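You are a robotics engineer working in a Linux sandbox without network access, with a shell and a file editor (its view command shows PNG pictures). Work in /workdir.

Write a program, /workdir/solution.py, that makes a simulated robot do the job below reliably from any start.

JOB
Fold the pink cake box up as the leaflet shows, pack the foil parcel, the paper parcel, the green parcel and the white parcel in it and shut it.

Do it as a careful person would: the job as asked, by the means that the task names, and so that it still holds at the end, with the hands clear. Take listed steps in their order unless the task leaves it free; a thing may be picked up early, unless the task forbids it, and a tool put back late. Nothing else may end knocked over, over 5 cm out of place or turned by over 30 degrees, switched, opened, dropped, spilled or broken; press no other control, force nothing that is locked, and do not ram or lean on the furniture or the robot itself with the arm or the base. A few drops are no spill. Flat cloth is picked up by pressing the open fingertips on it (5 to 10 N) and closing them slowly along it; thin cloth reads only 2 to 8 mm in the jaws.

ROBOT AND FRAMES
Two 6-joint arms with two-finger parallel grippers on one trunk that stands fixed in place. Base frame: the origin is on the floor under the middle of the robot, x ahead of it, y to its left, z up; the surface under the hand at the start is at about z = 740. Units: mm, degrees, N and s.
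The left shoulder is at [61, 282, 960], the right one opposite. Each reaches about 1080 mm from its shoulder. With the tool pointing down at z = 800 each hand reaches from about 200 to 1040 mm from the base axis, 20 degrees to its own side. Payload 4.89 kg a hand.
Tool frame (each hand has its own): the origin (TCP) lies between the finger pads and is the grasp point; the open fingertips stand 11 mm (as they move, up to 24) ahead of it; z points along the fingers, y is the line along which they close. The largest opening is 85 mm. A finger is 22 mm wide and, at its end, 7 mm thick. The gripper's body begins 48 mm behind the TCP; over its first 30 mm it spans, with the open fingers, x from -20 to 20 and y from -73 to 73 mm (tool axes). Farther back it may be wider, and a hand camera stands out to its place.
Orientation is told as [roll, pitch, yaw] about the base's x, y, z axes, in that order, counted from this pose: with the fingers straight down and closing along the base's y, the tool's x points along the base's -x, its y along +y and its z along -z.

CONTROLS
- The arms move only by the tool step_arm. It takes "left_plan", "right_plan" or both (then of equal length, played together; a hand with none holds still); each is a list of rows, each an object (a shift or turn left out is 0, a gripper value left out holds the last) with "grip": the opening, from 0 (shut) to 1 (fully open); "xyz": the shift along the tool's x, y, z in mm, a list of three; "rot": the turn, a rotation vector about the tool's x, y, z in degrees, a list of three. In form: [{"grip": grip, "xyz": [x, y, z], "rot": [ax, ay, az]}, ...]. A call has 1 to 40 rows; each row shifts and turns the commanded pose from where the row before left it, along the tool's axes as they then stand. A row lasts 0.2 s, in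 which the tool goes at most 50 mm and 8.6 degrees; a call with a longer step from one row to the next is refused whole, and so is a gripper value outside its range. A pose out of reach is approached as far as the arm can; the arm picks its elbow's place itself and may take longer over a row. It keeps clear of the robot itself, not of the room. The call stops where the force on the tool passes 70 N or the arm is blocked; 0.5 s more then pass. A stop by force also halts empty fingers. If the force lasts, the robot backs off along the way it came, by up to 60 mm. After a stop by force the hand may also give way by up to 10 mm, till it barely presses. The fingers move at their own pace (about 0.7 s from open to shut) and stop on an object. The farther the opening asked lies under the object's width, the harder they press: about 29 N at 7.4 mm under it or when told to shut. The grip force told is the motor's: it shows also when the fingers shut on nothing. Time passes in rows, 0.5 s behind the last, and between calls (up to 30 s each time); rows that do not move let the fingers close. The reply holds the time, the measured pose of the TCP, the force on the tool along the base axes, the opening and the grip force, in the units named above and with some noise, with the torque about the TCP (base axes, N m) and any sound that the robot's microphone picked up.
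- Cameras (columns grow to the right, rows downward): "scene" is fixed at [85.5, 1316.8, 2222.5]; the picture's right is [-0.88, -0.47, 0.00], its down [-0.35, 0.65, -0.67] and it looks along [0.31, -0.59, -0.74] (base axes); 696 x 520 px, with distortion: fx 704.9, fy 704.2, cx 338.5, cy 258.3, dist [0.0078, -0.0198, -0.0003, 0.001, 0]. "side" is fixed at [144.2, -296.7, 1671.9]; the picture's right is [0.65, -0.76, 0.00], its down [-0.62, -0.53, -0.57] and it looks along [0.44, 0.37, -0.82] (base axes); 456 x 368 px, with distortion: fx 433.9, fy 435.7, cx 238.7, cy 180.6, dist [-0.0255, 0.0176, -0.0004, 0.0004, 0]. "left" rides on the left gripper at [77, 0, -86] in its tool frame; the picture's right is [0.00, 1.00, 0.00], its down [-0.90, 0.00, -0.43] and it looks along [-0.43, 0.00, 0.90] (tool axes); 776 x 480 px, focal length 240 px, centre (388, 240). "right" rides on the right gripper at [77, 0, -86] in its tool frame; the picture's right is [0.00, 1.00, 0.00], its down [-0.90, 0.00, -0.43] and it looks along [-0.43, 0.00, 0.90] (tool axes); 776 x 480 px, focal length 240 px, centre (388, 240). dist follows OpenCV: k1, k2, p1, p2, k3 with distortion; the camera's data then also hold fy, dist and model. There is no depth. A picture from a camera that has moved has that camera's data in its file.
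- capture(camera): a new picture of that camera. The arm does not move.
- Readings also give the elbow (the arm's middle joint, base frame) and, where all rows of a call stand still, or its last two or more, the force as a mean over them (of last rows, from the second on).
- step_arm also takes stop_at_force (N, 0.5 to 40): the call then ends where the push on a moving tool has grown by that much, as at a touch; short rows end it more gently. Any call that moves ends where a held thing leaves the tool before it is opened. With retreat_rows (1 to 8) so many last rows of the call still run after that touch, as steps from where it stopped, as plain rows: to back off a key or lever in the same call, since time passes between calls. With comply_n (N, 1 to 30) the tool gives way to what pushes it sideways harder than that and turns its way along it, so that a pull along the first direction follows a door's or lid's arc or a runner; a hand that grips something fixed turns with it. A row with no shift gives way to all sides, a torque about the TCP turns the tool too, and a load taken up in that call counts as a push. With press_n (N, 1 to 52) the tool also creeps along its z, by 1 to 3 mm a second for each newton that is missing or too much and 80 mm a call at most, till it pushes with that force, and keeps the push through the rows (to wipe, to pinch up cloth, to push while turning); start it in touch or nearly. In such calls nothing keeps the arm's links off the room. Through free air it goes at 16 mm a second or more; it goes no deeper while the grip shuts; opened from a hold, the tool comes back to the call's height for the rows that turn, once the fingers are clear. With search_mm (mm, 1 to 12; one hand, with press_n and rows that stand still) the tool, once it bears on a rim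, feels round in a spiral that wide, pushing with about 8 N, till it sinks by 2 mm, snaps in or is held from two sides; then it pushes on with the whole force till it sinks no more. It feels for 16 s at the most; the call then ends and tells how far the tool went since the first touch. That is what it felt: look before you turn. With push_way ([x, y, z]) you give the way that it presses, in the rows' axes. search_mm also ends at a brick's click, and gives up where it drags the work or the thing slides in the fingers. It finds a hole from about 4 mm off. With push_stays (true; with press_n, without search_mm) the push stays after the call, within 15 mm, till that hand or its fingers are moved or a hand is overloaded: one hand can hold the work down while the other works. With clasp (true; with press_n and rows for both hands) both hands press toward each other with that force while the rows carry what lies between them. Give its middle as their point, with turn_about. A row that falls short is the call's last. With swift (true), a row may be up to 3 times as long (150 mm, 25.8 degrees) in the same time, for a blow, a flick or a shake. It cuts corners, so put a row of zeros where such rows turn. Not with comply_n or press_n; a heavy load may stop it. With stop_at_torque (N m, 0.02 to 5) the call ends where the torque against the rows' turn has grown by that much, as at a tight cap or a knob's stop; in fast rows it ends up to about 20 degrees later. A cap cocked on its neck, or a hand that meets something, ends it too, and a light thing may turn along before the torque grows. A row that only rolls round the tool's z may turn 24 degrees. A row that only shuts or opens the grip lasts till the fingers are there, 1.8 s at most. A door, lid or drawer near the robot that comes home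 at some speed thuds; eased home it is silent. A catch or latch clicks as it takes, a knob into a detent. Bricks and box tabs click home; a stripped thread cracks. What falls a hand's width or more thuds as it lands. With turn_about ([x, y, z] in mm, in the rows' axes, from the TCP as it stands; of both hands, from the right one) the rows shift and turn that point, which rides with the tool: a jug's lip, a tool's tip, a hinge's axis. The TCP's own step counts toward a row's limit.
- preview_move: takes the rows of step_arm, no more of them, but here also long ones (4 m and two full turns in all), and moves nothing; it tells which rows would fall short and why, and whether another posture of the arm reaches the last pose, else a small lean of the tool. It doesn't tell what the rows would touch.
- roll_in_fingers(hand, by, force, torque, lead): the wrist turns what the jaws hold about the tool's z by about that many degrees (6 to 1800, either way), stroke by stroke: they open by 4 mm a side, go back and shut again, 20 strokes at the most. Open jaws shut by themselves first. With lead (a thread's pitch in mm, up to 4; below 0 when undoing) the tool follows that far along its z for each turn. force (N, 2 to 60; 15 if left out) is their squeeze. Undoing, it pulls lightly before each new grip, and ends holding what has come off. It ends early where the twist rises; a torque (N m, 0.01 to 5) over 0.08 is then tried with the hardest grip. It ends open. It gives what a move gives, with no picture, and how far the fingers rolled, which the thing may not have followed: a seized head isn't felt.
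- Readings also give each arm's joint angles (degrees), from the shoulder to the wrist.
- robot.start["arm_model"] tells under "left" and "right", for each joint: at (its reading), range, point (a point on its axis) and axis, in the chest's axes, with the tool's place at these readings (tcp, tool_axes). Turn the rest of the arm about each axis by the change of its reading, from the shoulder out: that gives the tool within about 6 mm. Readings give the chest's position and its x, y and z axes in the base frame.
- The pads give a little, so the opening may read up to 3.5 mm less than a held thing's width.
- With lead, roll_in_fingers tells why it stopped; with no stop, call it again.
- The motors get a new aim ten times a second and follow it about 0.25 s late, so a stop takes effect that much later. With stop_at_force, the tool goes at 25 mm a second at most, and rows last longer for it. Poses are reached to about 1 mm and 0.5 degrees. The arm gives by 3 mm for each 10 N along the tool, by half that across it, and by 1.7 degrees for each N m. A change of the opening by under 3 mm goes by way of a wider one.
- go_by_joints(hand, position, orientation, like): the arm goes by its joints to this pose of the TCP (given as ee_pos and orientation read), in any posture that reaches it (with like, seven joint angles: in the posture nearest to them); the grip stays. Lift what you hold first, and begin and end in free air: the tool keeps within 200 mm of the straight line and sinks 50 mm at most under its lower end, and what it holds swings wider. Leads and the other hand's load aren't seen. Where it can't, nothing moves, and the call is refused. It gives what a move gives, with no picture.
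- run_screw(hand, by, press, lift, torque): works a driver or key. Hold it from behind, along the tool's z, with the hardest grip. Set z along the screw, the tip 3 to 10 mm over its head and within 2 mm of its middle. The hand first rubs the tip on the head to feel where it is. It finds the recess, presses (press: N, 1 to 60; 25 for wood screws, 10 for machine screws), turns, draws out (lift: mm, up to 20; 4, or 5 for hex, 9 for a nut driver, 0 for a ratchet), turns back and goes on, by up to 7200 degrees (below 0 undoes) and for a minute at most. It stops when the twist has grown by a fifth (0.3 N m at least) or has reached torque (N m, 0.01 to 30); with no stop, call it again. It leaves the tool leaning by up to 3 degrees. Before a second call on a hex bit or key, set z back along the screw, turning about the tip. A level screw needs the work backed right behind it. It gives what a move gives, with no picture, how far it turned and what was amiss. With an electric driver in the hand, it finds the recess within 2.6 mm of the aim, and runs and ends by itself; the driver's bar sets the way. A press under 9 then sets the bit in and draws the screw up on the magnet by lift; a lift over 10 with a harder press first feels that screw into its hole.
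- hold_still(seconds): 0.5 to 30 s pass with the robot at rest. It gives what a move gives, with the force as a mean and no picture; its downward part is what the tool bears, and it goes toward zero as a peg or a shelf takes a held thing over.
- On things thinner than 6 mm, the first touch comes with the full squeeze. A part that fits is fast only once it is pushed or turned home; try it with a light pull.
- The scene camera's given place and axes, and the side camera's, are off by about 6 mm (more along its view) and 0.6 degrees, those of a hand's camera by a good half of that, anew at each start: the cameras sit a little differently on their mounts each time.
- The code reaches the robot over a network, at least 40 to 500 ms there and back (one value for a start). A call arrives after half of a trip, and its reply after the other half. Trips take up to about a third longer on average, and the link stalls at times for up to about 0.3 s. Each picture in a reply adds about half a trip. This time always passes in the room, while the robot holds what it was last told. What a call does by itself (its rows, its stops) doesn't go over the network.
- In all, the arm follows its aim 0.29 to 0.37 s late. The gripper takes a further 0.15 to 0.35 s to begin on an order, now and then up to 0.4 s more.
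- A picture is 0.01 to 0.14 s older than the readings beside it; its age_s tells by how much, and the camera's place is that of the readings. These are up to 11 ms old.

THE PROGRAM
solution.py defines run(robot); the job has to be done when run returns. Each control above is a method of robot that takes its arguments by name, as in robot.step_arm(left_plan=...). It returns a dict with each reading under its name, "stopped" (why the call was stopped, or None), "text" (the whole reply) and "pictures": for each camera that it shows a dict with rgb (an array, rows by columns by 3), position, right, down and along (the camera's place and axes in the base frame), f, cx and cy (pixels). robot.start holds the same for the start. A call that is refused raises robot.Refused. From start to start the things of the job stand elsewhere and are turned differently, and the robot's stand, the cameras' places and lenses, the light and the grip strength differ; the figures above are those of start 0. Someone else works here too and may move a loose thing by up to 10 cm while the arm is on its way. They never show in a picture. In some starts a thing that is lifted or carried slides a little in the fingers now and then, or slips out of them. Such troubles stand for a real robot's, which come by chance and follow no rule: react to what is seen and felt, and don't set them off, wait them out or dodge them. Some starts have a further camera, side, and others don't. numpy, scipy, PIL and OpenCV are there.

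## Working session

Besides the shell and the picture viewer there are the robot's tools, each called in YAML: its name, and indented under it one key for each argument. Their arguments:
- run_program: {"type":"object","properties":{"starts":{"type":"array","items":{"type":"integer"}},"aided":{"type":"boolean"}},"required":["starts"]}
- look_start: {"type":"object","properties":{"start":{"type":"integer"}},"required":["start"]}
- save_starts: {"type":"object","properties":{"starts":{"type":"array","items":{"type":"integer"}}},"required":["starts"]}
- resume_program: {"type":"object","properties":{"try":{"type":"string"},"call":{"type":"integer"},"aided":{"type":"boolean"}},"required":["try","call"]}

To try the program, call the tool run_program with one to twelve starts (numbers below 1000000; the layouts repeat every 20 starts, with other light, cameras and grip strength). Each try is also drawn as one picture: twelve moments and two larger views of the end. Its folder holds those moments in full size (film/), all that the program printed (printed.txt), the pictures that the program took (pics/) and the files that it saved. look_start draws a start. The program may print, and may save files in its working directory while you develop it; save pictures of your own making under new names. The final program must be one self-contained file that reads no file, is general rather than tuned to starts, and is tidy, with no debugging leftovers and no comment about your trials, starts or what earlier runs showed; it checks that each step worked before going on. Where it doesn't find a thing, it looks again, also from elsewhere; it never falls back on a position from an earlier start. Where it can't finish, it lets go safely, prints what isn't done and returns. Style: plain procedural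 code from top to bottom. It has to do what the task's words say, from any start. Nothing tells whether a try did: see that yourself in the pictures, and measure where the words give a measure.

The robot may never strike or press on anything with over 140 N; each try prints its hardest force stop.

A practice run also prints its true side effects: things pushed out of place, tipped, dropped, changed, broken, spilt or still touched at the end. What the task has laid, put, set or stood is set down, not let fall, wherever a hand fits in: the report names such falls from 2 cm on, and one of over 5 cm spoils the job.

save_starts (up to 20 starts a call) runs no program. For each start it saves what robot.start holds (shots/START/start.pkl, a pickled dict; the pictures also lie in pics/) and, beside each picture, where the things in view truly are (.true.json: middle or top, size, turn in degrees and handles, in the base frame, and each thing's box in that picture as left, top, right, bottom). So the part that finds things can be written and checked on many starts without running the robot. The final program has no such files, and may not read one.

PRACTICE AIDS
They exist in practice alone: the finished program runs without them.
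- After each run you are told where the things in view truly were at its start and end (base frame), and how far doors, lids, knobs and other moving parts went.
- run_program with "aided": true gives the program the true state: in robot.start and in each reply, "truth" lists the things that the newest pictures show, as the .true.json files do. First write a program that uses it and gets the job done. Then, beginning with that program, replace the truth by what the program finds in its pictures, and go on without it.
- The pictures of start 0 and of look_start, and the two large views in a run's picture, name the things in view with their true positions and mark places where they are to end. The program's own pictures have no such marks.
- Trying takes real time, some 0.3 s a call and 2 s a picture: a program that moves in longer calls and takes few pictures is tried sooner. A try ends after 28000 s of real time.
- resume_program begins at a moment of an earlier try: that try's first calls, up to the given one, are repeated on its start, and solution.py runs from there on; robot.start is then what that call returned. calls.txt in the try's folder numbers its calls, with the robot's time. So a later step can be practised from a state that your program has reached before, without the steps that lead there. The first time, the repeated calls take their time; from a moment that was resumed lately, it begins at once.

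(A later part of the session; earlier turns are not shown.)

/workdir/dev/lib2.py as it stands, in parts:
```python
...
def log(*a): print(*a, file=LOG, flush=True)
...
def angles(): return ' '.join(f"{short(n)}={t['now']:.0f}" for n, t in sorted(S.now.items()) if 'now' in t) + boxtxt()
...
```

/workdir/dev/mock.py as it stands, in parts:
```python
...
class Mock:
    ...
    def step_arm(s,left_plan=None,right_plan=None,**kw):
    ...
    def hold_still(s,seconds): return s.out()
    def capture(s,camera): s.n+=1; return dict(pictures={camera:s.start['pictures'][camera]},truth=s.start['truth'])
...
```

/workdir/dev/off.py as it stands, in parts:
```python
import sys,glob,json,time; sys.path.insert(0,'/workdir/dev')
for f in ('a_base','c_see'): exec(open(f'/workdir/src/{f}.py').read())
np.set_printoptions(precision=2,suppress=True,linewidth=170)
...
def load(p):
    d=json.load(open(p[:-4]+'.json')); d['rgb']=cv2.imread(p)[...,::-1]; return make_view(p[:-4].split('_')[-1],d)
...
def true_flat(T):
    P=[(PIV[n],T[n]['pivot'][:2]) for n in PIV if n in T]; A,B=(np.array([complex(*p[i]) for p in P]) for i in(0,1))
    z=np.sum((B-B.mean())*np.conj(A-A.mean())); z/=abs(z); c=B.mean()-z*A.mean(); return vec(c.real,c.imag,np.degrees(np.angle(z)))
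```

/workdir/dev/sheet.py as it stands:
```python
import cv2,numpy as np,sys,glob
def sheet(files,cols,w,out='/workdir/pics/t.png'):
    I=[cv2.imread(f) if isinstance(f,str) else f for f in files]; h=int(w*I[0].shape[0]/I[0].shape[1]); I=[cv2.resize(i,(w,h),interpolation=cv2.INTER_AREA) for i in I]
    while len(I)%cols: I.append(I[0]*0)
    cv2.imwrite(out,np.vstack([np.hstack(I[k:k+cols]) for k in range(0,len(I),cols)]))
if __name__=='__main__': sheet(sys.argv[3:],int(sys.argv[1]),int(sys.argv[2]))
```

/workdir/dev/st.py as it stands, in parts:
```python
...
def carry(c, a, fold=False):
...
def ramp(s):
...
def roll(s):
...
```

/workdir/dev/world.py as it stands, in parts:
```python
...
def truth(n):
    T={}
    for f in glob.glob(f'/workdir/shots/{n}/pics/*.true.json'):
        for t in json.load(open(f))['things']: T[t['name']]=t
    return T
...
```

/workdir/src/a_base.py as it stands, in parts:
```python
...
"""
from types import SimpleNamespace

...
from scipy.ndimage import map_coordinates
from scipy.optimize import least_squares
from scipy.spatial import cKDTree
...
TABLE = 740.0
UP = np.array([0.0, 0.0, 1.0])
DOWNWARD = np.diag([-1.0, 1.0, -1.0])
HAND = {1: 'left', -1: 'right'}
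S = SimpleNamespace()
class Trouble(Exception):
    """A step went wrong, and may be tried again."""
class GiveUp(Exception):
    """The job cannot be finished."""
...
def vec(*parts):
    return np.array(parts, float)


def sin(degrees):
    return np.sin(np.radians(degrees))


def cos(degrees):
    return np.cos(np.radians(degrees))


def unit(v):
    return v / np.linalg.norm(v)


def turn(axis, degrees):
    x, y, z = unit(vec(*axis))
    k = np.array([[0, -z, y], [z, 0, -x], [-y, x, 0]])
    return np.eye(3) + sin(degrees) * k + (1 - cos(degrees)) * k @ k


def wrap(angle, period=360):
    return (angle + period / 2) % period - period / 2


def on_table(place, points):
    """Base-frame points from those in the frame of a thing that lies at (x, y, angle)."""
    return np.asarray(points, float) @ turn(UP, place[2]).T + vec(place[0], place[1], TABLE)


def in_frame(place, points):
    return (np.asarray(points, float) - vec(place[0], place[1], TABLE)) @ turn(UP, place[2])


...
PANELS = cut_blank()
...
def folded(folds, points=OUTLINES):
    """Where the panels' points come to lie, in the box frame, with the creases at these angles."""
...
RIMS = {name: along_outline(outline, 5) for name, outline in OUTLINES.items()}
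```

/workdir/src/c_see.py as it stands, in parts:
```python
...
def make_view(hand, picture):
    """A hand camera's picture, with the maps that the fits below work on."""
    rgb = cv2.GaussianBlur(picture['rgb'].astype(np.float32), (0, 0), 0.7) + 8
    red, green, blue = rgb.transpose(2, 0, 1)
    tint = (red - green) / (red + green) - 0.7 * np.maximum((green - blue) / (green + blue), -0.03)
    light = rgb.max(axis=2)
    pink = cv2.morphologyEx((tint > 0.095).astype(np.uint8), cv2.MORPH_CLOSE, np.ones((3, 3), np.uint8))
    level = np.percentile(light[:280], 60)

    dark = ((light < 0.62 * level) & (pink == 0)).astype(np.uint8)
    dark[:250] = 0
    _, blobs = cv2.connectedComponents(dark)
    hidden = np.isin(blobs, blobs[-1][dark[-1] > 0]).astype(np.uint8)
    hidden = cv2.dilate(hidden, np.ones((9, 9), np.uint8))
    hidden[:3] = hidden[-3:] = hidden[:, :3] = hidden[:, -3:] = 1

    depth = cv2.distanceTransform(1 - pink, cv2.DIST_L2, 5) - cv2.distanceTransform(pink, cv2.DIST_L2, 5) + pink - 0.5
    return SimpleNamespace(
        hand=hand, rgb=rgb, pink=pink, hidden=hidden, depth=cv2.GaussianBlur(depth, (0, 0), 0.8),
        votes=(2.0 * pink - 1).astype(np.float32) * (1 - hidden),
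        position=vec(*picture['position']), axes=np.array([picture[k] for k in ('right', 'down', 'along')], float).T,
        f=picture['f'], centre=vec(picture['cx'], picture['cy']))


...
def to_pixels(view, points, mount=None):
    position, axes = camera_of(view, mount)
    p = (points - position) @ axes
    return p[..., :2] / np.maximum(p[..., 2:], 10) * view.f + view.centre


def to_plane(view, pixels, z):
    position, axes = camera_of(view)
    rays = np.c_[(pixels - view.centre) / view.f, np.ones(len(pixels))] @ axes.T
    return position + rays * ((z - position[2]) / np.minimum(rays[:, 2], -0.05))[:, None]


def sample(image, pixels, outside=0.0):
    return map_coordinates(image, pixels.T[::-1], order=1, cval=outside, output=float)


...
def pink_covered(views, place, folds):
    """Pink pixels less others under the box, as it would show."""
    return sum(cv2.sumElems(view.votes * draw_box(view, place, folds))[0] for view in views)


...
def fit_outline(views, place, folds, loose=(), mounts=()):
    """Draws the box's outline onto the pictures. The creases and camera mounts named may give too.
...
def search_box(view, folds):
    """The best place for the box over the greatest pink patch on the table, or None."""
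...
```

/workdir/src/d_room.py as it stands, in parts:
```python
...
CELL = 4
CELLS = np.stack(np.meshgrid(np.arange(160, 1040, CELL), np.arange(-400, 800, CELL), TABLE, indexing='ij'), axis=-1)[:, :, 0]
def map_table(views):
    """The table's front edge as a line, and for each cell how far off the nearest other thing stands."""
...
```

View /workdir/pics/t.png

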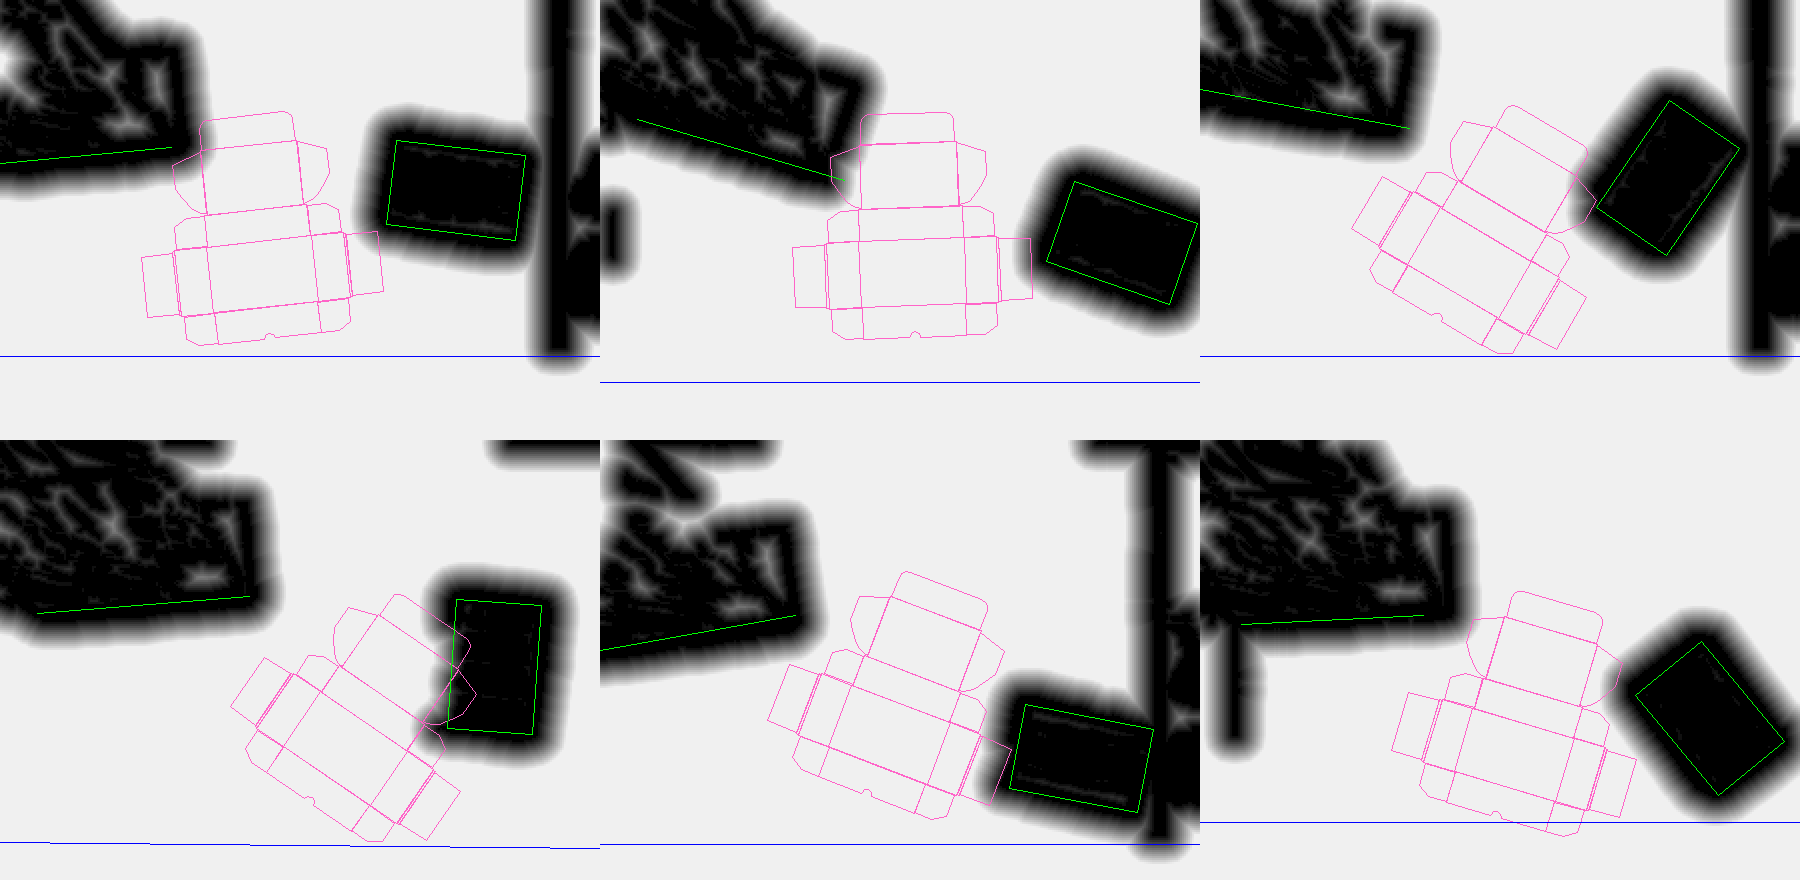

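```bash
cd /workdir; cat > src/b_move.py <<'E'


# ---------------------------------------------------------------- moving the hands
# A pose is (TCP, tool axes, opening in mm or None), in the base frame.

def tool(yaw=0, to_u=0, to_v=0):
    """Tool axes with the fingers down, turned by yaw, the hand then leaning toward +u and +v."""
    lean = np.hypot(to_u, to_v)
    return (turn((-to_v, to_u, 0), lean) if lean else np.eye(3)) @ turn(UP, yaw) @ DOWNWARD


def pointing(fingers, camera_side):
    z = unit(fingers)
    x = unit(camera_side - z * (camera_side @ z))
    return np.array([x, np.cross(z, x), z]).T


def tips(opening):
    """How far the fingertips stand ahead of the TCP."""
    return np.interp(opening, [0, 20, 40, 60, 85], [24, 23.3, 21.3, 17.8, 11])


def pose(tip, axes, opening=None, ahead=24, place=None):
    """The pose that brings the fingertips to a point, with point and axes in the box frame."""
    place = S.place if place is None else place
    axes = turn(UP, place[2]) @ axes
    return on_table(place, tip) - axes[:, 2] * ahead, axes, opening


def shifted(old, shift=(0, 0, 0), opening=None):
    return old[0] + turn(UP, S.place[2]) @ vec(*shift), old[1], opening


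def backed(old, distance, opening=None):
    return old[0] - old[1][:, 2] * distance, old[1], opening


def lifted(old, height):
    return vec(*old[0][:2], max(old[0][2], TABLE + height)), old[1], old[2]


def measured(hand):
    axes = Rotation.from_euler('xyz', S.reply[hand + '_orientation'], degrees=True).as_matrix() @ DOWNWARD
    return vec(*S.reply[hand + '_ee_pos']), axes, None


def opening_of(hand):
    return S.reply[hand + '_width']


def tip_of(hand):
    position, axes, _ = measured(hand)
    return in_frame(S.place, position + axes[:, 2] * tips(opening_of(hand)))


def split(start, way, speed, spin):
    steps = []
    for old, new in zip([start] + way, way):
        twist = Rotation.from_matrix(old[1].T @ new[1]).as_rotvec(degrees=True)
        count = int(np.ceil(max(1, np.linalg.norm(new[0] - old[0]) / speed, np.linalg.norm(twist) / spin)))
        for part in np.arange(1, count + 1) / count:
            axes = old[1] @ Rotation.from_rotvec(twist * part, degrees=True).as_matrix()
            steps.append((old[0] + (new[0] - old[0]) * part, axes, new[2]))
    return steps


def send(hand, steps, options):
    rows = []
    for old, new in zip([S.aim[hand]] + steps, steps):
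        rows.append({'xyz': (old[1].T @ (new[0] - old[0])).tolist(),
                     'rot': Rotation.from_matrix(old[1].T @ new[1]).as_rotvec(degrees=True).tolist()})
        if new[2] is not None:
            rows[-1]['grip'] = float(np.clip(new[2] / 85, 0, 1))
    try:
        S.reply = S.robot.step_arm(**{hand + '_plan': rows}, **options)
    except S.robot.Refused as refusal:
        raise Trouble(f'a move was refused ({refusal})')
    S.aim[hand] = (*steps[-1][:2], None)


def move(hand, way, speed=45, spin=8, carrying=False, **options):
    """Takes a hand through poses, by so many mm and degrees a row. Tells whether a touch ended it."""
    if hand in S.pressed and not options:
        # A press leaves the commanded pose deeper than the hand: read it anew, slowly and in free air.
        S.pressed.remove(hand)
        move(hand, way[:1] + [shifted(way[0], UP * rise) for rise in (0.5, 1, 1.5)], speed, spin)
        S.aim[hand] = measured(hand)
    steps = split(S.aim[hand], way, speed, spin)
    while steps:
        sent, steps = steps[:40], steps[40:]
        send(hand, sent, options)
        stop, text = S.reply['stopped'], S.reply['text']
        if stop or 'out of reach' in text or 'press_n' in options:
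            S.aim[hand] = measured(hand)
        if 'out of reach' in text:
            raise Trouble(f'the {hand} hand cannot reach a pose')
        if stop and 'as much as was asked' in text:
            return True
        if stop and 'held thing left' in text and not carrying:
            row = int(re.search(r'stopped in row (\d+)', text)[1])
            steps = split(S.aim[hand], sent[row - 1:] + steps, speed, spin)
        elif stop:
            raise Trouble(f'the {hand} hand was stopped: {stop}')
    return False


def press(hand, direction, force, way=None, speed=3, **options):
    """Pushes along a direction of the box frame, standing still or through some poses."""
    push_way = S.aim[hand][1].T @ turn(UP, S.place[2]) @ direction
    S.pressed.add(hand)
    move(hand, way or [S.aim[hand]] * 4, speed, press_n=force, push_way=push_way.tolist(), **options)


def grip(hand, opening):
    move(hand, [shifted(S.aim[hand], opening=opening)] * 4)


def wait(seconds):
    S.reply = S.robot.hold_still(seconds=seconds)


def reach(hand, goal, height, speed=45):
    """Up to a height over the table, across, and down to a pose."""
    move(hand, [lifted(S.aim[hand], height), lifted(goal, height), goal], speed)


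def hold_down(hand, spot, axes, force, opening=0):
    """Pins the card to the table; the push stays while the other hand works."""
    low = 11 * np.sqrt(1 - axes[2, 2] ** 2)
    reach(hand, pose((*spot, low + 10), axes, opening, tips(opening)), 150)
    if not move(hand, [pose((*spot, low - 6), axes, opening, tips(opening))], speed=1, stop_at_force=3):
        raise Trouble('the card was not felt')
    press(hand, -UP, force, push_stays=True)


def back_off(hand):
    """Lets go of any card and draws the fingers out the way that they point."""
    if 1 < opening_of(hand) < 15:
        move(hand, [shifted(S.aim[hand], opening=28)] * 4, stop_at_force=40)
    move(hand, [backed(S.aim[hand], 80)], speed=25)


def park(hand):
    side = 1 if hand == 'left' else -1
    reach(hand, (vec(440, 240 + side * 420, TABLE + 360), DOWNWARD, 85), 300)


def clear_hands():
    for step in (back_off, park):
        for hand in sorted(HAND.values(), key=lambda hand: hand in S.pressed):
            if step is park or S.aim[hand][0][2] < TABLE + 250:
                try:
                    step(hand)
                except Trouble as trouble:
                    print(f'Clearing the {hand} hand: {trouble}')
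E
cat >> src/d_room.py <<'E'


def crowding(place, points):
    """How hard these points of the box frame come up against other things."""
    cells = (on_table(place, points) - CELLS[0, 0])[:, :2] / CELL
    return np.sum(np.maximum(0, 14 - sample(S.room, cells[:, ::-1])) ** 2) / 10


def footprint(*hand_spots):
    rim = np.vstack(list(folded(S.folds, RIMS).values()))
    return np.vstack([rim[rim[:, 2] < 45]] + [[(u + du, v + dv, 0) for du in range(-20, 21, 5) for dv in (-10, 0)] for u, v in hand_spots])


def free_place(wish, points):
    """The place nearest to the wished one where these points of the box frame have room."""
    offsets = [vec(dx, dy, da) for dx in range(-20, 21, 10) for dy in range(-80, 81, 10) for da in range(-10, 11, 5)]
    return wish + min(offsets, key=lambda d: crowding(wish + d, points) + np.linalg.norm(d * (2, 1, 4)))


def free_route(start, goal):
    """Places from here to there, bowed as far as it takes to get the card past other things."""
    def route(bow):
        def middle(place):
            return np.r_[on_table(place, (70, 0, 0))[:2], place[2]]
        line = [middle(start) + k * (middle(goal) - middle(start)) + bow * sin(180 * k) for k in np.linspace(0, 1, 25)]
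        return [np.r_[on_table(place, (-70, 0, 0))[:2], place[2]] for place in line]

    points = footprint()
    bows = [vec(dx, dy, 0) for dx in range(-60, 61, 20) for dy in range(-80, 81, 20)]
    return route(min(bows, key=lambda bow: np.mean([crowding(place, points) for place in route(bow)]) + np.linalg.norm(bow)))
E
sed -i 's/^from types import SimpleNamespace/import re\nfrom types import SimpleNamespace/' src/a_base.py
cat > src/f_fold.py <<'E'


# ---------------------------------------------------------------- leaflet step 2: front and back wall

def pry(hand, hinge, outward, length, axes):
    """Lifts a flat panel by the friction of a shut finger that presses on its edge."""
    outward = vec(*outward, 0)
    edge = vec(*hinge, 0) + outward * (length + 11)
    reach(hand, pose(edge + outward * 8 + UP * 8, axes, 0), 120)
    if not move(hand, [pose(edge + outward * 7 - UP * 4, axes)], speed=0.5, stop_at_force=2):
        raise Trouble('the table was not felt')
    move(hand, [pose(edge - outward * 8 + UP * (tip_of(hand)[2] - 0.4), axes)], speed=0.4, stop_at_force=4)
    press(hand, -outward, 14)
    start = tip_of(hand)
    press(hand, -outward, 14, [pose(start + length * (outward * (cos(a) - 1) + UP * sin(a)), axes) for a in np.linspace(0, 46, 35)[1:]])


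def overhang():
    """How far the spot from which the front wall is pried lies beyond the table's safe part."""
    x, y, _ = on_table(S.place, (-148, -55, 0))
    return np.polyval(S.front, y) + 5 - x


def slide_blank_in():
    """Drags the flat blank farther onto the table with the fingertips."""
    shifts = [vec(overhang() + 25, dy, 0) for dy in range(-60, 61, 10)]
    points = footprint()
    shift = min(shifts, key=lambda d: crowding(S.place + d, points) + abs(d[1]))
    hold_down('right', (60, 0), tool(90 - S.place[2]), 8, opening=85)
    press('right', -UP, 8, [(S.aim['right'][0] + shift, S.aim['right'][1], None)])
    S.place = S.place + shift


def lift_front_wall():
    def under(angle):
        return pose((-66 - 50 * cos(angle) - 11 * sin(angle), -55, 2 + 50 * sin(angle) + np.interp(angle, [20, 90, 150], [-11, 0, 3])), tool())

    hold_down('left', (45, -55), tool(90, 28, 22) if S.place[2] < 40 else tool(-90, 32, 0), 30)
    pry('right', (-66, -55), (-1, 0), 63, tool())
    move('right', [under(angle) for angle in range(70, 111, 10)], speed=6)
    wait(5)
    move('right', [under(angle) for angle in range(90, 49, -10)] + [pose((-130, -55, 80), tool())], speed=12)
    S.folds['front wall'] = 65


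def carry_by_front_wall(goal, crease):
    """Pinches the raised front wall and slides the box to a place; there it may bend the wall over to set its crease."""
    def bent(angle):
        return pose(vec(-66, -40, 1) + 29 * vec(-cos(angle), 0, sin(angle)), turn((0, 1, 0), angle - 90) @ axes)

    axes = tool(90 if S.place[2] < 40 else -90)
    lean = 45 * cos(S.folds['front wall'])
    reach('right', pose((-66 - lean, -40, 30), axes, 85), 110)
    grip('right', 0)
    if not 1 < opening_of('right') < 4:
        raise Trouble('the front wall is not between the fingers')
    S.place[:2] = on_table(S.place, (-lean, 0, 0))[:2]
    S.folds['front wall'] = 88
    move('right', [pose((-66, -40, 30), axes, place=place) for place in free_route(S.place, goal)], speed=20, spin=6)
    S.place = goal.copy()
    if crease:
        move('right', [bent(angle) for angle in (100, 110, 120, 130, 140, 149)], spin=5)
        wait(20)
        move('right', [bent(angle) for angle in (135, 120, 105, 90)], spin=5)
        S.folds.update({'left front ear': -8, 'right front ear': -8})
    else:
        move('right', [bent(85)])
    grip('right', 42)


def lift_lid_wing():
    """Opens a gap under the right wing, by which a finger gets under the lid."""
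    hold_down('left', (212, -15), tool(0, -10, 15), 30)
    pry('right', (212, -97.5), (0, -1), 57.5, tool(-90))
    move('right', [pose((212, -195, 40), tool(-90))], speed=10)
    S.folds['right wing'] = 23


def fold_back_wall():
    """A finger under the lid swings it up, and then bends the back wall over to set its crease."""
    def behind(angle, radius=52, v=-50, to_u=25, to_v=-15):
        clear = 10 * min(1, angle / 20) * vec(sin(angle), 0, -cos(angle)) + UP * max(0, 9.5 - angle)
        return pose(vec(66 + radius * cos(angle), v, radius * sin(angle)) + clear, tool(-90, to_u, to_v), 0)

    hold_down('left', (-35, 0), tool(0, -15, 20), 25)
    if S.folds['back wall'] < 45:
        reach('right', pose((212, -190, 40), tool(-90, 0, -38), 0), 120)
        move('right', [behind(0, 146, -180, 0, -38)], speed=10)
        if move('right', [behind(1, 146, -140, 0, -38)], speed=5, stop_at_force=8):
            raise Trouble('the finger did not get under the wing')
        move('right', [behind(*step) for step in (
            (0, 146, -125, 0, -50), (3, 146, -110, 0, -50), (8, 146, -98, 0, -52), (18, 148, -96, 3, -53),
            (30, 150, -96, 10, -53), (45, 150, -96, 20, -52), (60, 150, -96, 30, -48), (75, 150, -96, 35, -45),
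            (90, 145, -92, 35, -42), (92, 60, -60, 30, -20), (100,))], speed=6)
    else:
        reach('right', pose((135, -215, 60), tool(-90, 25, -40), 0), 150)
        move('right', [pose((125, -60, 30), tool(-90, 35, -20)), behind(80), behind(100)], speed=8)
    move('right', [behind(angle) for angle in (109, 118, 127, 136, 145, 152, 160, 166)], speed=8)
    wait(20)
    move('right', [behind(angle) for angle in range(153, 80, -9)] + [pose((125, -60, 40), tool(-90, 35, -20))], speed=12)
    move('right', [pose((135, -215, 60), tool(-90, 25, -40))])
    S.folds.update({'back wall': 85, 'lid': -31, 'left back ear': -32, 'right back ear': -32})


# ---------------------------------------------------------------- leaflet step 3: ears

def fold_ear(s, end):
    """A shut finger sweeps the ear of the back (end 1) or front wall (end -1) inward."""
    hand = HAND[s]
    rising, inward, outward = vec(end * cos(82), 0, sin(82)), vec(-end * sin(82), 0, cos(82)), vec(0, s, 0)

    def against(angle, rise=0):
        face = outward * sin(angle) - inward * cos(angle)
        tip = vec(end * 66, s * 103.5, 1 + rise) + rising * 18 + (outward * cos(angle) + inward * sin(angle)) * 46
        axes = tool(-90 * s, end * np.interp(angle, [-40, 0, 40, 90, 150], [12, 8, 0, -18, -28]),
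                    s * np.interp(angle, [0, 60, 120, 170], [38, 33, 15, 5]))
        return pose(tip + face * (1 + np.hypot(7 * face[0], 11 * face[1])), axes, 0)

    first = -40 if end > 0 else -20
    beside = shifted(against(first), (end * 18, s * 4, 2), 0)
    reach(hand, shifted(beside, (0, s * 80, 30), 0), 110)
    move(hand, [beside])
    move(hand, [against(angle) for angle in range(first, 71, 10)], speed=12)
    for rise in (0, 4, 8):
        if not move(hand, [against(angle, rise) for angle in range(80, 141, 10)], speed=5, stop_at_force=5):
            break
        move(hand, [against(55)])
    else:
        raise Trouble('the ear is caught')
    wait(15)
    move(hand, [against(angle) for angle in range(130, 39, -10)], speed=12)
    move(hand, [shifted(S.aim[hand], (0, s * 50, 70))])


def fold_ears(s):
    hold_down(HAND[-s], (0, -s * 205), tool(90 * s, 0, -s * 20), 35, opening=85)
    for end, name in ((-1, f'{HAND[s]} front ear'), (1, f'{HAND[s]} back ear')):
        if S.folds[name] < EAR_IN:
            fold_ear(s, end)
            S.folds[name] = 84


# ---------------------------------------------------------------- leaflet steps 4 and 5: side walls

def hold_floor(s):
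    """The far hand pins the floor for work on this side."""
    hold_down(HAND[-s], (-8, -s * 40), tool(0, 0, -s * 18), 28)


def raise_outer_wall(s):
    """Pries up the side's far end; a leaning finger then runs in under it like a ramp."""
    def under(v, z, lean):
        return pose((-8, s * v, z), tool(-90 * s, 0, s * lean))

    hand = HAND[s]
    hold_floor(s)
    pry(hand, (-8, s * 172), (0, s), 65.5, tool(-90 * s))
    move(hand, [under(270, 45, 0), under(262, 40, 38), under(255, 9.5, 38)], speed=10)
    if move(hand, [under(215, 10, 38)], speed=5, stop_at_force=8):
        raise Trouble('the finger did not get under the side wall')
    move(hand, [under(*step) for step in (
        (200, 11, 47), (185, 12, 47), (170, 15, 47), (152, 25, 47), (135, 40, 40), (122, 48, 30), (117, 50, 25))], speed=6)
    wait(10)
    move(hand, [under(150, 35, 35), under(215, 40, 40), under(260, 90, 40)], speed=15)
    S.folds.update({f'{hand} outer wall': 55, f'{hand} inner wall': 17})


def roll_inner_wall(s):
    """Open jaws straddle the wall's ridge and close as they turn upright; the other hand presses the tabs home."""
    def astride(angle, out=0, up=0, slack=0):
        lean = (180 - angle) / 2
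        opening = 100 * sin(lean) + 7 * cos(lean) - slack
        ridge = vec(0, s * (103.3 + out + slack / 2 * cos(lean)), 64 + up)
        tip = ridge + (50 * cos(lean) - 3.5 * sin(lean)) * vec(0, -s * sin(lean), -cos(lean))
        return pose(tip, tool(0, 0, s * lean), opening, tips(opening))

    def rolled(angle):
        return astride(angle, np.interp(angle, [100, 130, 170], [6, 4, 0]), np.interp(angle, [140, 180], [0, 6]), np.interp(angle, [100, 160], [5, 0]))

    hand, other = HAND[s], HAND[-s]
    hold_floor(s)
    reach(hand, astride(90, 160, 50), 160)
    move(hand, [astride(90, 150, 25)])
    move(hand, [astride(90, *step) for step in ((95, 28), (55, 42), (28, 38), (10, 24), (3, 12), (7, 4, 3))], speed=8)
    move(hand, [rolled(angle) for angle in (100, 110, 120, 130)], speed=3, spin=2.5)
    move(other, [backed(S.aim[other], 130)], speed=25)
    move(hand, [rolled(angle) for angle in (140, 150, 160, 170)], speed=3, spin=2.5)
    move(hand, [pose((0, s * 103.3, 26), tool(0, -38, 0), 11)], speed=5, spin=4)
    grip(hand, 5)
    axes = tool(45 * s, 8, -s * 25)
    move(other, [pose((36, s * 70, 125), axes, 0), pose((36, s * 101, 80), axes)], speed=20)
    move(other, [pose((36, s * 101, 55), axes)], speed=1, stop_at_force=3)
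    press(other, -UP, 32, [S.aim[other]] * 8)
    clicked = 'click' in S.reply['text']
    move(other, [pose((36, s * 70, 125), axes), pose((0, -s * 150, 200), axes)])
    S.folds.update({f'{hand} {name}': 90 for name in ('outer wall', 'wall top', 'inner wall', 'front ear', 'back ear')})
    if not clicked:
        raise Trouble('the tabs did not click')


def pinch_side_wall(s, lean=-20, spot=(-15, 42)):
    reach(HAND[s], pose((spot[0], s * 103.3, spot[1]), tool(0, lean, 0), 42), 130)
    grip(HAND[s], 0)
    if not 4 < opening_of(HAND[s]) < 10:
        raise Trouble('the side wall is not between the fingers')


def carry_by_side_wall(s, goal):
    pinch_side_wall(s)
    move(HAND[s], [pose((-15, s * 103.3, 42), tool(0, -20, 0), place=place) for place in free_route(S.place, goal)], speed=15, spin=4)
    S.place = goal.copy()


# ---------------------------------------------------------------- leaflet step 6: wings and tuck flap

def slope(angle):
    """The direction in the u-z plane that rises at this angle from +u."""
    return vec(cos(angle), 0, sin(angle))


def lid_slope():
    return S.folds['back wall'] + S.folds['lid']


def on_lid(angle, distance):
    """A point on the middle line of the lid, when that stands at this slope."""
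    return vec(69.5, 0, 65) + slope(angle) * distance


def bend_by_fork(hand, forked, first, top):
    """Nearly shut jaws take a panel and turn it about its crease, far enough for it to stay folded."""
    reach(hand, backed(forked(first), 70, 68), 290)
    move(hand, [shifted(forked(first), opening=68)])
    grip(hand, 4)
    move(hand, [forked(angle) for angle in np.linspace(first, top, 20)], speed=10, spin=4)
    wait(15)
    move(hand, [forked(angle) for angle in np.linspace(top, 0.59 * top, 10)], speed=10, spin=5)
    grip(hand, 26)
    move(hand, [backed(S.aim[hand], 70)])


def fold_wing(s):
    def forked(angle):
        wing = vec(0, s * cos(angle), 0) + slope(lid + 90) * sin(angle)
        return pose(on_lid(lid, 88) + vec(0, s * 97.5, 0) + wing * 32, pointing(-slope(lid) - wing, wing - slope(lid)))

    lid = max(58, lid_slope())
    pinch_side_wall(-s, -20 if s < 0 else -35)
    bend_by_fork(HAND[s], forked, S.folds[f'{HAND[s]} wing'], 154)
    S.folds[f'{HAND[s]} wing'] = 88


def fold_flap():
    def forked(angle):
        lid = np.interp(angle, [0, 115], [58, 30])
        return pose(on_lid(lid, 129.6) + slope(lid + angle) * 32, pointing(-slope(lid + angle), vec(0, 1, 0)))

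    pinch_side_wall(-1, -35)
    bend_by_fork('left', forked, S.folds['flap'], 115)
    S.folds.update({'flap': 64, 'lid': -35})


# ---------------------------------------------------------------- leaflet step 7: the lid

def jaws_at(rear_tip, back, opening):
    """Jaws that open along u: the rear finger's inner edge at a point, the hand's back at a slope."""
    return pose(rear_tip + slope(back + 90) * opening / 2, pointing(-slope(back), vec(0, 1, 0)), opening, tips(opening))


def behind_lid(angle, distance):
    return on_lid(angle, distance) + slope(angle - 90) * 0.8 + vec(1, 0, 0)


def over_crease(lid, flap, down_flap=38):
    """Jaws astride the flap's crease, the rear finger on the lid and the front one on the flap."""
    rear = behind_lid(lid, 85)
    span = behind_lid(lid, 129.6) + slope(lid + flap) * down_flap + slope(lid + flap - 90) * 0.8 - rear
    return jaws_at(rear, np.degrees(np.arctan2(span[2], span[0])) % 360 - 90, np.linalg.norm(span))


def swing_lid_over():
    """While one hand holds the box, a finger pushes the lid over till the wings have gone in."""
    def pushing(lid):
        back = np.interp(lid, [50, 90, 125, 148], [78, 70, 58, 60])
        rear = behind_lid(lid, np.interp(lid, [70, 125], [112, 85])) if lid > back else behind_lid(lid, 131) - slope(back) * 18
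        return jaws_at(rear + slope(back - 90) * 8, back, 0)

    pinch_side_wall(-1, -50, (-28, 52))
    first = min(lid_slope(), 110)
    reach('left', shifted(pushing(first), (25, 0, 0), 0), 290)
    move('left', [pushing(lid) for lid in np.linspace(first, 120, 14)], speed=10)
    move('left', [pushing(lid) for lid in (124, 128, 132)], speed=5)
    move('left', [jaws_at(behind_lid(132, 85), 45, opening) for opening in range(5, 81, 5)], speed=8, spin=4)
    move('left', [over_crease(132, 62), over_crease(134, 72)], speed=4, spin=3)
    back_off('right')
    move('right', [pose((-60, -230, 110), tool(0, -20, -20))])


def shut_lid():
    """Jaws astride the crease curl the flap in behind the front wall; the rear finger then presses the lid down."""
    if lid_slope() < 125:
        swing_lid_over()
    elif lid_slope() < 160:
        reach('left', backed(over_crease(lid_slope(), 55), 30, 80), 250)
    else:
        reach('left', jaws_at(vec(-2, 0, 110), 85, 78), 250)
    if lid_slope() < 160:
        for lid, flap, down_flap in ((142, 80, 38), (148, 90, 38), (152, 104, 34), (158, 108, 30), (164, 102, 30)):
            move('left', [over_crease(lid, flap, down_flap)] * 3, speed=3, spin=2)
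        for height, back, opening in ((84, 108, 54), (78, 98, 60), (73, 90, 68), (70, 85, 78)):
            move('left', [jaws_at(vec(-11, 0, height), back, opening)] * 3, speed=2, spin=2)
    move('left', [shifted(S.aim['left'], (0, 0, 55 - tip_of('left')[2]))], speed=1, stop_at_force=15)
    wait(20)
    move('left', [shifted(S.aim['left'], (0, 0, 25))], speed=3)
    S.folds.update({'back wall': 90, 'lid': 90, 'flap': 90})
E
```

```text
(no output)
```

```bash
cd /workdir; sed -i "s/jaws_at(behind_lid(132, 85), 45, opening)/jaws_at(behind_lid(132, 85), 41, opening)/" src/f_fold.py
cat > src/e_look.py <<'E'


# ---------------------------------------------------------------- looking at the box

def snap(hand):
    wait(0.5)
    return make_view(hand, S.robot.capture(camera=hand)['pictures'][hand])


def view_from(hand, x, y, height, yaw):
    """A picture taken with the hand's camera at this height over a point of the table."""
    axes = tool(yaw)
    reach(hand, (vec(x, y, TABLE + height) - axes @ vec(77, 0, -86), axes, 85), height - 86)
    return snap(hand)


def wide_views(offset):
    views = [view_from('right', x + offset, y, 490, yaw) for x, y, yaw in ((430, 0, 0), (540, 0, 90), (660, 100, 170))]
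    park('right')
    return views


def find_box(views, folds):
    guesses = [guess for guess in (search_box(view, folds) for view in views) if guess is not None]
    return max(guesses, key=lambda guess: pink_covered(views, guess, folds), default=None)


def survey():
    """Finds the flat blank, and by it the errors of the camera mounts; then maps the table."""
    for offset in (0, 60, -40):
        views = wide_views(offset)
        place = find_box(views, S.folds)
        if place is None:
            continue
        x, y, _ = on_table(place, (70, 0, 0))
        views += [view_from('left', x - 110, y, 470, 0), view_from('left', min(x, 560), y + 110, 450, -90)]
        park('left')
        place, _, mount, share = fit_outline(views, place, S.folds, mounts=('left', 'right'))
        if share > 0.55:
            S.place, S.mount = vec(*place[:2], wrap(place[2] - 45) + 45), mount
            S.front, S.room = map_table(views)
            return
    raise GiveUp('the flat box was not found')


def measure_box(views, place, creases):
    """Tries every angle for the creases in doubt, then fits the whole outline."""
    def merit(name, angle):
        return pink_covered(views, place, {**folds, name: angle}) - abs(angle - S.folds[name])

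    folds = dict(S.folds)
    loose = [name for name in ('front wall', 'back wall', 'lid', 'flap', 'left outer wall', 'right outer wall') if folds[name]]
    for _ in range(2):
        place, folds, _, _ = fit_outline(views, place, folds, loose)
        for name in creases:
            folds[name] = max([folds[name], *range(-60 if name == 'lid' else -30 if 'ear' in name else 0, 121, 6)], key=lambda angle: merit(name, angle))
    place, folds, _, share = fit_outline(views, place, folds, sorted({*loose, *creases}))
    return place, folds, share


def look(creases=()):
    """Finds the box anew, first where it should be, and measures the creases named."""
    x, y, _ = on_table(S.place, (30, 0, 0))
    S.views = [view_from('right', x - 30, y, 400, 0), view_from('right', x + 20, y - 150, 380, 90)]
    park('right')
    place, folds, share = measure_box(S.views, S.place, creases)
    for offset in (0, 60):
        if share < 0.55:
            views = S.views + wide_views(offset)
            guess = find_box(views, S.folds)
            if guess is not None:
                place, folds, share = measure_box(views, guess, creases)
    if share < 0.55:
        raise GiveUp('the box was not found again')
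    S.place, S.folds = vec(*place[:2], wrap(place[2] - 45) + 45), folds
E
cat > src/g_pack.py <<'E'


# ---------------------------------------------------------------- parcels

LYING, ON_EDGE = vec(90, 35, 21), vec(90, 21, 35)
SEATS = {'foil': 35, 'paper': -35, 'green': 10, 'white': -17}


def outline_contrast(view, place, size):
    """How well a block at this place stands out from what is round it, from 0 to 1."""
    corners = np.array([(u, v, z) for u in (-0.5, 0.5) for v in (-0.5, 0.5) for z in (0, 1)]) * size + UP * 3
    pixels = to_pixels(view, on_table(place, corners))
    hull = pixels[cv2.convexHull(pixels.astype(np.float32), returnPoints=False)[:, 0]]
    sides = np.roll(hull, -1, axis=0) - hull
    lengths = np.linalg.norm(sides, axis=1)
    points = (hull + sides * np.linspace(0.1, 0.9, 12)[:, None, None]).reshape(-1, 2)
    normals = np.tile(sides[:, ::-1] * (1, -1) / lengths[:, None], (12, 1))
    steps = [sample(plane, points + normals) - sample(plane, points - normals) for plane in view.shade]
    return np.average(np.tanh(np.abs(steps).max(axis=0) / 0.3) * (1 - sample(view.hidden, points, 1)), weights=np.tile(lengths, 12))


def wrapping(view, place, size):
    """Which parcel this is, by the colour of its top beside the label; None if it is none."""
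    ends = np.array([(s * u, v * size[1], size[2] + 3) for s in (-1, 1) for u in range(30, 41) for v in np.linspace(-0.3, 0.3, 15)])
    pixels = to_pixels(view, on_table(place, ends))
    colours = np.array([sample(plane, pixels) for plane in view.shade])
    red, green, blue = np.median(colours, axis=1)
    if green - max(red, blue) > 0.15:
        return 'green'
    if green - blue > 0.3 and red - green > 0.15:
        return 'paper'
    if np.ptp([red, green, blue]) < 0.25 and not sample(view.pink, pixels).mean() > 0.5:
        return 'foil' if np.ptp(np.percentile(colours[1], [5, 95])) > 0.09 else 'white'


def find_parcels(view, middle, span):
    """The parcels that show within a span of a point: name -> place and size."""
    def side_pair(edges, blur, apart, axis):
        edges = cv2.dilate(cv2.blur(edges, blur), np.ones((3, 3)))
        return np.roll(edges, int(apart / 4), axis) * np.roll(edges, -int(apart / 4), axis)

    ticks = np.arange(-span - 50, span + 50, 2.0)
    grid = np.stack(np.meshgrid(ticks, ticks, LYING[2] + 3, indexing='ij'), axis=-1)[:, :, 0]
    peaks = []
    for angle in range(0, 180, 6):
        points = on_table((*middle[:2], angle), grid)
        pixels = to_pixels(view, points).astype(np.float32)
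        shown = cv2.remap(view.hidden, pixels, None, cv2.INTER_NEAREST, borderValue=1) == 0
        top = np.array([cv2.remap(plane, pixels, None, cv2.INTER_LINEAR) for plane in view.shade])
        ends, flanks = (np.tanh(np.abs(change).max(axis=0) / 0.12) * shown for change in np.gradient(top, axis=(1, 2)))
        for size in (LYING, ON_EDGE):
            fit = (side_pair(flanks, (1, 40), size[1], 1) * side_pair(ends, (int(size[1] * 0.4), 1), size[0], 0)) ** 0.25
            best = (fit > 0.5) & (fit == cv2.dilate(fit, np.ones((11, 11)))) & (np.linalg.norm(grid[..., :2], axis=2) < span)
            peaks += [(fit[i, j] - 0.1 * (size is ON_EDGE), vec(*points[i, j, :2], angle), size) for i, j in np.argwhere(best)]

    found, tried = {}, []
    for _, place, size in sorted(peaks, key=lambda peak: -peak[0]):
        if len(tried) < 12 and all(np.linalg.norm((place - other)[:2]) > 22 for other in tried):
            tried.append(place)
            fit = minimize(lambda at: -outline_contrast(view, at, size), place, method='Nelder-Mead',
                           options={'initial_simplex': place + 3 * np.r_[[np.zeros(3)], np.eye(3)], 'xatol': 0.2, 'fatol': 1})
            name = wrapping(view, fit.x, size)
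            if name and -fit.fun > (found[name].contrast if name in found else 0.4):
                found[name] = SimpleNamespace(place=fit.x, size=size, contrast=-fit.fun)
    return found


def look_into_box():
    """Notes the box's place and, in the box frame, those of the parcels in it."""
    look(['lid'])
    x, y, _ = on_table(S.place, (-10, 0, 0))
    parcels = find_parcels(view_from('right', x, y, 310, S.place[2]), S.place, 110)
    S.packed = {name: in_frame(S.place, (*parcel.place[:2], 0))[:2] for name, parcel in parcels.items()}
    S.packed = {name: spot for name, spot in S.packed.items() if abs(spot[0]) < 55 and abs(spot[1]) < 90}


def over_parcel(parcel, height, opening=None):
    return vec(*parcel.place[:2], TABLE + height + 22), tool(wrap(parcel.place[2] - 30, 180) + 30), opening


def hover_over(name):
    """Finds a parcel and holds the open hand over it, till a close picture shows it lying there."""
    beside = on_table(S.place, (0, -120, 0))
    for x, y, yaw in ((530, -150, 0), (560, -260, 90), (*beside[:2], 90), (400, -200, 0), (640, -120, 0)):
        view = view_from('right', x, y, 400, yaw)
        parcel = find_parcels(view, to_plane(view, vec(388, 165)[None], TABLE)[0], 270).get(name)
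        for _ in range(3):
            if parcel:
                reach('right', over_parcel(parcel, 110, 85), 200)
                earlier, parcel = parcel, find_parcels(snap('right'), parcel.place, 120).get(name)
                if parcel and np.linalg.norm((parcel.place - earlier.place)[:2]) < 15:
                    return parcel
    raise Trouble(f'the {name} parcel was not found')


def set_down(lowest, width):
    move('right', [lowest], speed=1.5, stop_at_force=3, carrying=True)
    grip('right', width + 5)
    move('right', [lifted(S.aim['right'], 140)], speed=20)


def pack(name):
    """Parcels go in near the middle, where the jaws have room, and over the low front part of the side wall."""
    def in_box(u, v, height):
        return pose((u, v, height), tool(), ahead=22)

    parcel = hover_over(name)
    width = parcel.size[1]
    move('right', [over_parcel(parcel, 45, width + 16)], speed=20)
    if move('right', [over_parcel(parcel, 8)], speed=5, stop_at_force=4) and measured('right')[0][2] > TABLE + 36:
        raise Trouble('the fingers came down on something')
    grip('right', width - 5)
    if abs(opening_of('right') - width) > 3:
        grip('right', width + 16)
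        raise Trouble('the parcel is not between the fingers')
    try:
        move('right', [over_parcel(parcel, 45)], speed=10, carrying=True)
        way = [over_parcel(parcel, 95), in_box(-12, -170, 95), in_box(-5, SEATS[name], 93), in_box(4, SEATS[name], 18)]
        move('right', way, speed=30, carrying=True)
    except Trouble:
        if abs(opening_of('right') - width) < 3:
            reach('right', over_parcel(parcel, 30), 110, speed=25)
            set_down(over_parcel(parcel, 0), width)
        raise
    set_down(in_box(4, SEATS[name], 0), width)


def spread_pair():
    """Opening fingers push the first two parcels out to the side walls."""
    middle = (S.packed['foil'] + S.packed['paper']) / 2
    reach('right', pose((*middle, 35), tool(), 0), 140, speed=25)
    if move('right', [pose((*middle, 6), tool())], speed=5, stop_at_force=4):
        raise Trouble('the fingers came down on something')
    move('right', [pose((middle[0], middle[1] * (1 - opening / 85), 6), tool(), opening, tips(opening)) for opening in range(5, 86, 5)])
    move('right', [pose((middle[0], 0, 12), tool(), 76, 14), lifted(shifted(S.aim['right']), 140)], speed=20)


def nudge_green():
    """A shut finger pushes the third parcel up to the first, to make room for the last."""
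    u, v = S.packed['green']
    reach('right', pose((u, v - 35, 35), tool(), 0), 140, speed=25)
    if move('right', [pose((u, v - 35, 6), tool())], speed=5, stop_at_force=4):
        raise Trouble('the fingers came down on something')
    move('right', [pose((u, 8, 6), tool())], speed=3, stop_at_force=8)
    move('right', [pose((u, 4, 10), tool()), pose((u, 4, 140), tool())], speed=20)
E
cat > src/h_run.py <<'E'


# ---------------------------------------------------------------- the job

def insist(what, is_done, act, check):
    """Acts, clears the hands and checks by a look, till the thing is seen to be done."""
    for _ in range(4):
        if is_done():
            return
        try:
            act()
        except Trouble as trouble:
            print(f'While trying to {what}: {trouble}')
        clear_hands()
        try:
            check()
        except Trouble as trouble:
            raise GiveUp(f'{what}: {trouble}')
    if not is_done():
        raise GiveUp(what)


def fold(what, least, act, *also_moved):
    """A folding step: it is done when the creases named stand at their least angles."""
    insist(what, lambda: all(S.folds[name] >= angle for name, angle in least.items()), act, lambda: look([*least, *also_moved]))


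def bring_to(wish, carry, *hand_spots):
    goal = free_place(vec(*wish), footprint(*hand_spots))
    insist('move the box to where the hands can work on it', lambda: np.linalg.norm((S.place - goal) * (1, 1, 2)) < 22, lambda: carry(goal), look)


def fold_end_walls():
    insist('slide the blank away from the table edge', lambda: overhang() < 0, slide_blank_in, look)
    fold('lift the front wall', {'front wall': 45}, lift_front_wall)
    goal = free_place(vec(480, 240, -20), footprint((212, -205)))
    fold('fold the front wall', {'front wall': 79}, lambda: carry_by_front_wall(goal, True))
    bring_to(goal, lambda goal: carry_by_front_wall(goal, False), (212, -205))
    fold('lift the right wing', {'right wing': 14}, lift_lid_wing)
    fold('fold the back wall', {'back wall': 78}, fold_back_wall, 'lid')


def fold_sides():
    bring_to((510, 280, 0), lambda goal: carry_by_front_wall(goal, False), (-8, -270), (-8, 280), (110, -220), (110, 230))
    for s, side in HAND.items():
        fold(f'fold in the {side} ears', {f'{side} front ear': EAR_IN, f'{side} back ear': EAR_IN}, lambda: fold_ears(s))
    for s, side in HAND.items():
        fold(f'raise the {side} wall', {f'{side} outer wall': 40}, lambda: raise_outer_wall(s), f'{side} inner wall')
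    lock_side(-1)
    bring_to((520, 200, 0), lambda goal: carry_by_side_wall(-1, goal), (0, -150), (0, 260))
    lock_side(1)


def lock_side(s):
    side = HAND[s]
    fold(f'lock the {side} wall', {f'{side} outer wall': 83, f'{side} inner wall': 60}, lambda: roll_inner_wall(s), f'{side} wall top')


def fold_lid_parts():
    bring_to((470, 165, 10), lambda goal: carry_by_side_wall(1, goal), (0, -130))
    for s in (-1, 1):
        fold(f'fold the {HAND[s]} wing', {f'{HAND[s]} wing': 78}, lambda: fold_wing(s), 'lid')
    fold('fold the tuck flap', {'flap': 50}, fold_flap, 'lid')


def pack_parcels():
    for name in SEATS:
        insist(f'pack the {name} parcel', lambda: name in S.packed, lambda: pack(name), look_into_box)
        if name == 'paper':
            insist('make room in the box', lambda: S.packed['foil'][1] - S.packed['paper'][1] > 135, spread_pair, look_into_box)
        if name == 'green':
            insist('make room in the box', lambda: S.packed['green'][1] > 27, nudge_green, look_into_box)


def run(robot):
    S.robot, S.reply, S.pressed, S.packed = robot, robot.start, set(), {}
    S.aim = {hand: measured(hand) for hand in HAND.values()}
    S.mount = {hand: np.zeros(6) for hand in HAND.values()}
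    S.place, S.folds = np.zeros(3), dict.fromkeys(PANELS, 0.0)
    try:
        park('left')
        survey()
        fold_end_walls()
        fold_sides()
        fold_lid_parts()
        pack_parcels()
        fold('shut the lid', {'lid': 85}, shut_lid)
        print('The box is folded, packed and shut.')
    except (GiveUp, Trouble) as reason:
        clear_hands()
        print(f'Not done, nor what follows it: {reason}')
E
sed -i "s/^HAND = .*/HAND = {1: 'left', -1: 'right'}\nEAR_IN = 65/; s/from scipy.optimize import least_squares/from scipy.optimize import least_squares, minimize/; /cKDTree/d" src/a_base.py
python3 - <<'E'
s=open('/workdir/src/c_see.py').read()
s=s.replace("hand=hand, rgb=rgb, pink=pink,","hand=hand, rgb=rgb, shade=np.log(rgb).transpose(2, 0, 1).copy(), pink=pink,")
open('/workdir/src/c_see.py','w').write(s)
s=open('/workdir/dev/off.py').read()
s=s.replace("for f in ('a_base','c_see'): exec(open(f'/workdir/src/{f}.py').read())","for f in sorted(glob.glob('/workdir/src/*.py')): exec(compile(open(f).read(),f,'exec'))")
open('/workdir/dev/off.py','w').write(s)
E
python3 - <<'E'
exec(open('dev/off.py').read())
for s in (3,8,12,13,15,17):
    A=views(f'039_start{s}'); V=[A[i] for i in (0,1,2,4,5)]; T=json.load(open(f'runs/039_start{s}/truth.json'))
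    S.mount={'left':np.zeros(6),'right':np.zeros(6)}
    S.place,S.folds,S.mount,sh=fit_outline(V,true_flat(T),{},(),('left','right'))
    for v in (A[0],A[3]):
        t=time.time(); P=find_parcels(v,vec(580,-150),270)
        print(s,round(time.time()-t,1),*[f"{k} {(p.place[:2]-T[k+' parcel']['centre'][:2]).round(1)} {wrap(p.place[2]-T[k+' parcel']['yaw'],180):.1f} c{p.contrast:.2f} w{p.size[1]:.0f} |" for k,p in sorted(P.items())])
E
```

```text
3 0.5 foil [ -22.3 -185.4] -3.2 c0.99 w35 | green [ 0.4 -0.6] 0.4 c0.97 w35 | paper [0.3 0.1] 0.6 c0.98 w35 |
3 0.6
8 0.5 foil [ 2.  -1.1] -0.5 c0.98 w35 | green [ 0. -1.] -0.4 c0.96 w35 | paper [ 0.5 -0.3] -0.1 c0.99 w35 | white [0.3 0.3] -0.0 c0.99 w35 |
8 0.5 foil [ 1.3 -0.7] 0.3 c0.95 w35 | green [-1.4 -0.3] 0.2 c0.91 w35 | paper [ 0.4 -0. ] 0.2 c0.99 w35 | white [-0.2 -0.6] 0.6 c0.96 w35 |
12 0.5 foil [-144.1   81.5] -55.1 c0.60 w35 | green [ 0.7 -2.7] 1.5 c0.86 w35 | white [ 1.6 -1.1] -0.6 c1.00 w35 |
12 0.5 white [-1.5 -1.9] 1.6 c0.74 w35 |
13 0.5 foil [ 0.7 -1.7] -0.3 c1.00 w35 | green [ 0.1 -0.2] -0.2 c0.93 w35 | paper [ 1.1 -0.9] 0.5 c0.98 w35 | white [ 0.2 -0.6] -0.4 c0.99 w35 |
13 0.6 foil [0.5 0.5] -0.1 c0.97 w35 | green [5.1 0.3] 6.4 c0.46 w35 | paper [ 0.5 -0.1] -0.1 c0.96 w35 |
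15 0.6 foil [-0.2 -0. ] 0.6 c0.92 w35 | green [ 0.7 -0.9] -0.1 c0.97 w35 | paper [-1.1 -2.6] -0.4 c0.94 w35 | white [0.8 0.1] 0.2 c1.00 w35 |
15 0.6 foil [38.6 56.1] -85.6 c0.46 w35 |
17 0.5 foil [ 1.6 -1.8] -0.9 c0.97 w35 | green [ 0.7 -1.1] -0.9 c0.93 w35 | paper [ 1.2 -1.1] -1.6 c0.98 w35 | white [ 0.7 -1. ] 0.2 c0.99 w35 |
17 0.6 foil [0.6 0.1] 0.1 c0.74 w35 | green [ 0.2 -0. ] -0.1 c0.97 w35 | paper [0.4 0.5] -1.0 c0.98 w35 | white [-0.1  0.2] -0.2 c0.99 w35 |
```

```bash
cd /workdir; python3 - <<'E'
exec(open('dev/off.py').read())
acc={'left':[], 'right':[]}
for n in range(20):
    for h in acc:
        im=cv2.imread(f'shots/{n}/pics/000_{h}.png') 
        acc[h].append(im.max(2)<75)
M=np.mean(acc['left']+acc['right'],0)
im=cv2.cvtColor((M*255).astype(np.uint8),cv2.COLOR_GRAY2BGR)
half=[(388,392),(312,392),(312,330),(312,272),(280,272),(222,330),(130,350),(20,460),(20,480)]
P=np.array(half+[(776-x,y) for x,y in half[::-1]])
cv2.polylines(im,[P],True,(0,0,255))
for x in range(0,776,50): cv2.putText(im,str(x),(x,240),0,.35,(0,255,0))
for y in range(250,480,25): cv2.putText(im,str(y),(0,y),0,.35,(0,255,0))
cv2.imwrite('pics/t.png',cv2.resize(im[220:],None,fx=2,fy=2))
E
```

```text
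(no output)
```

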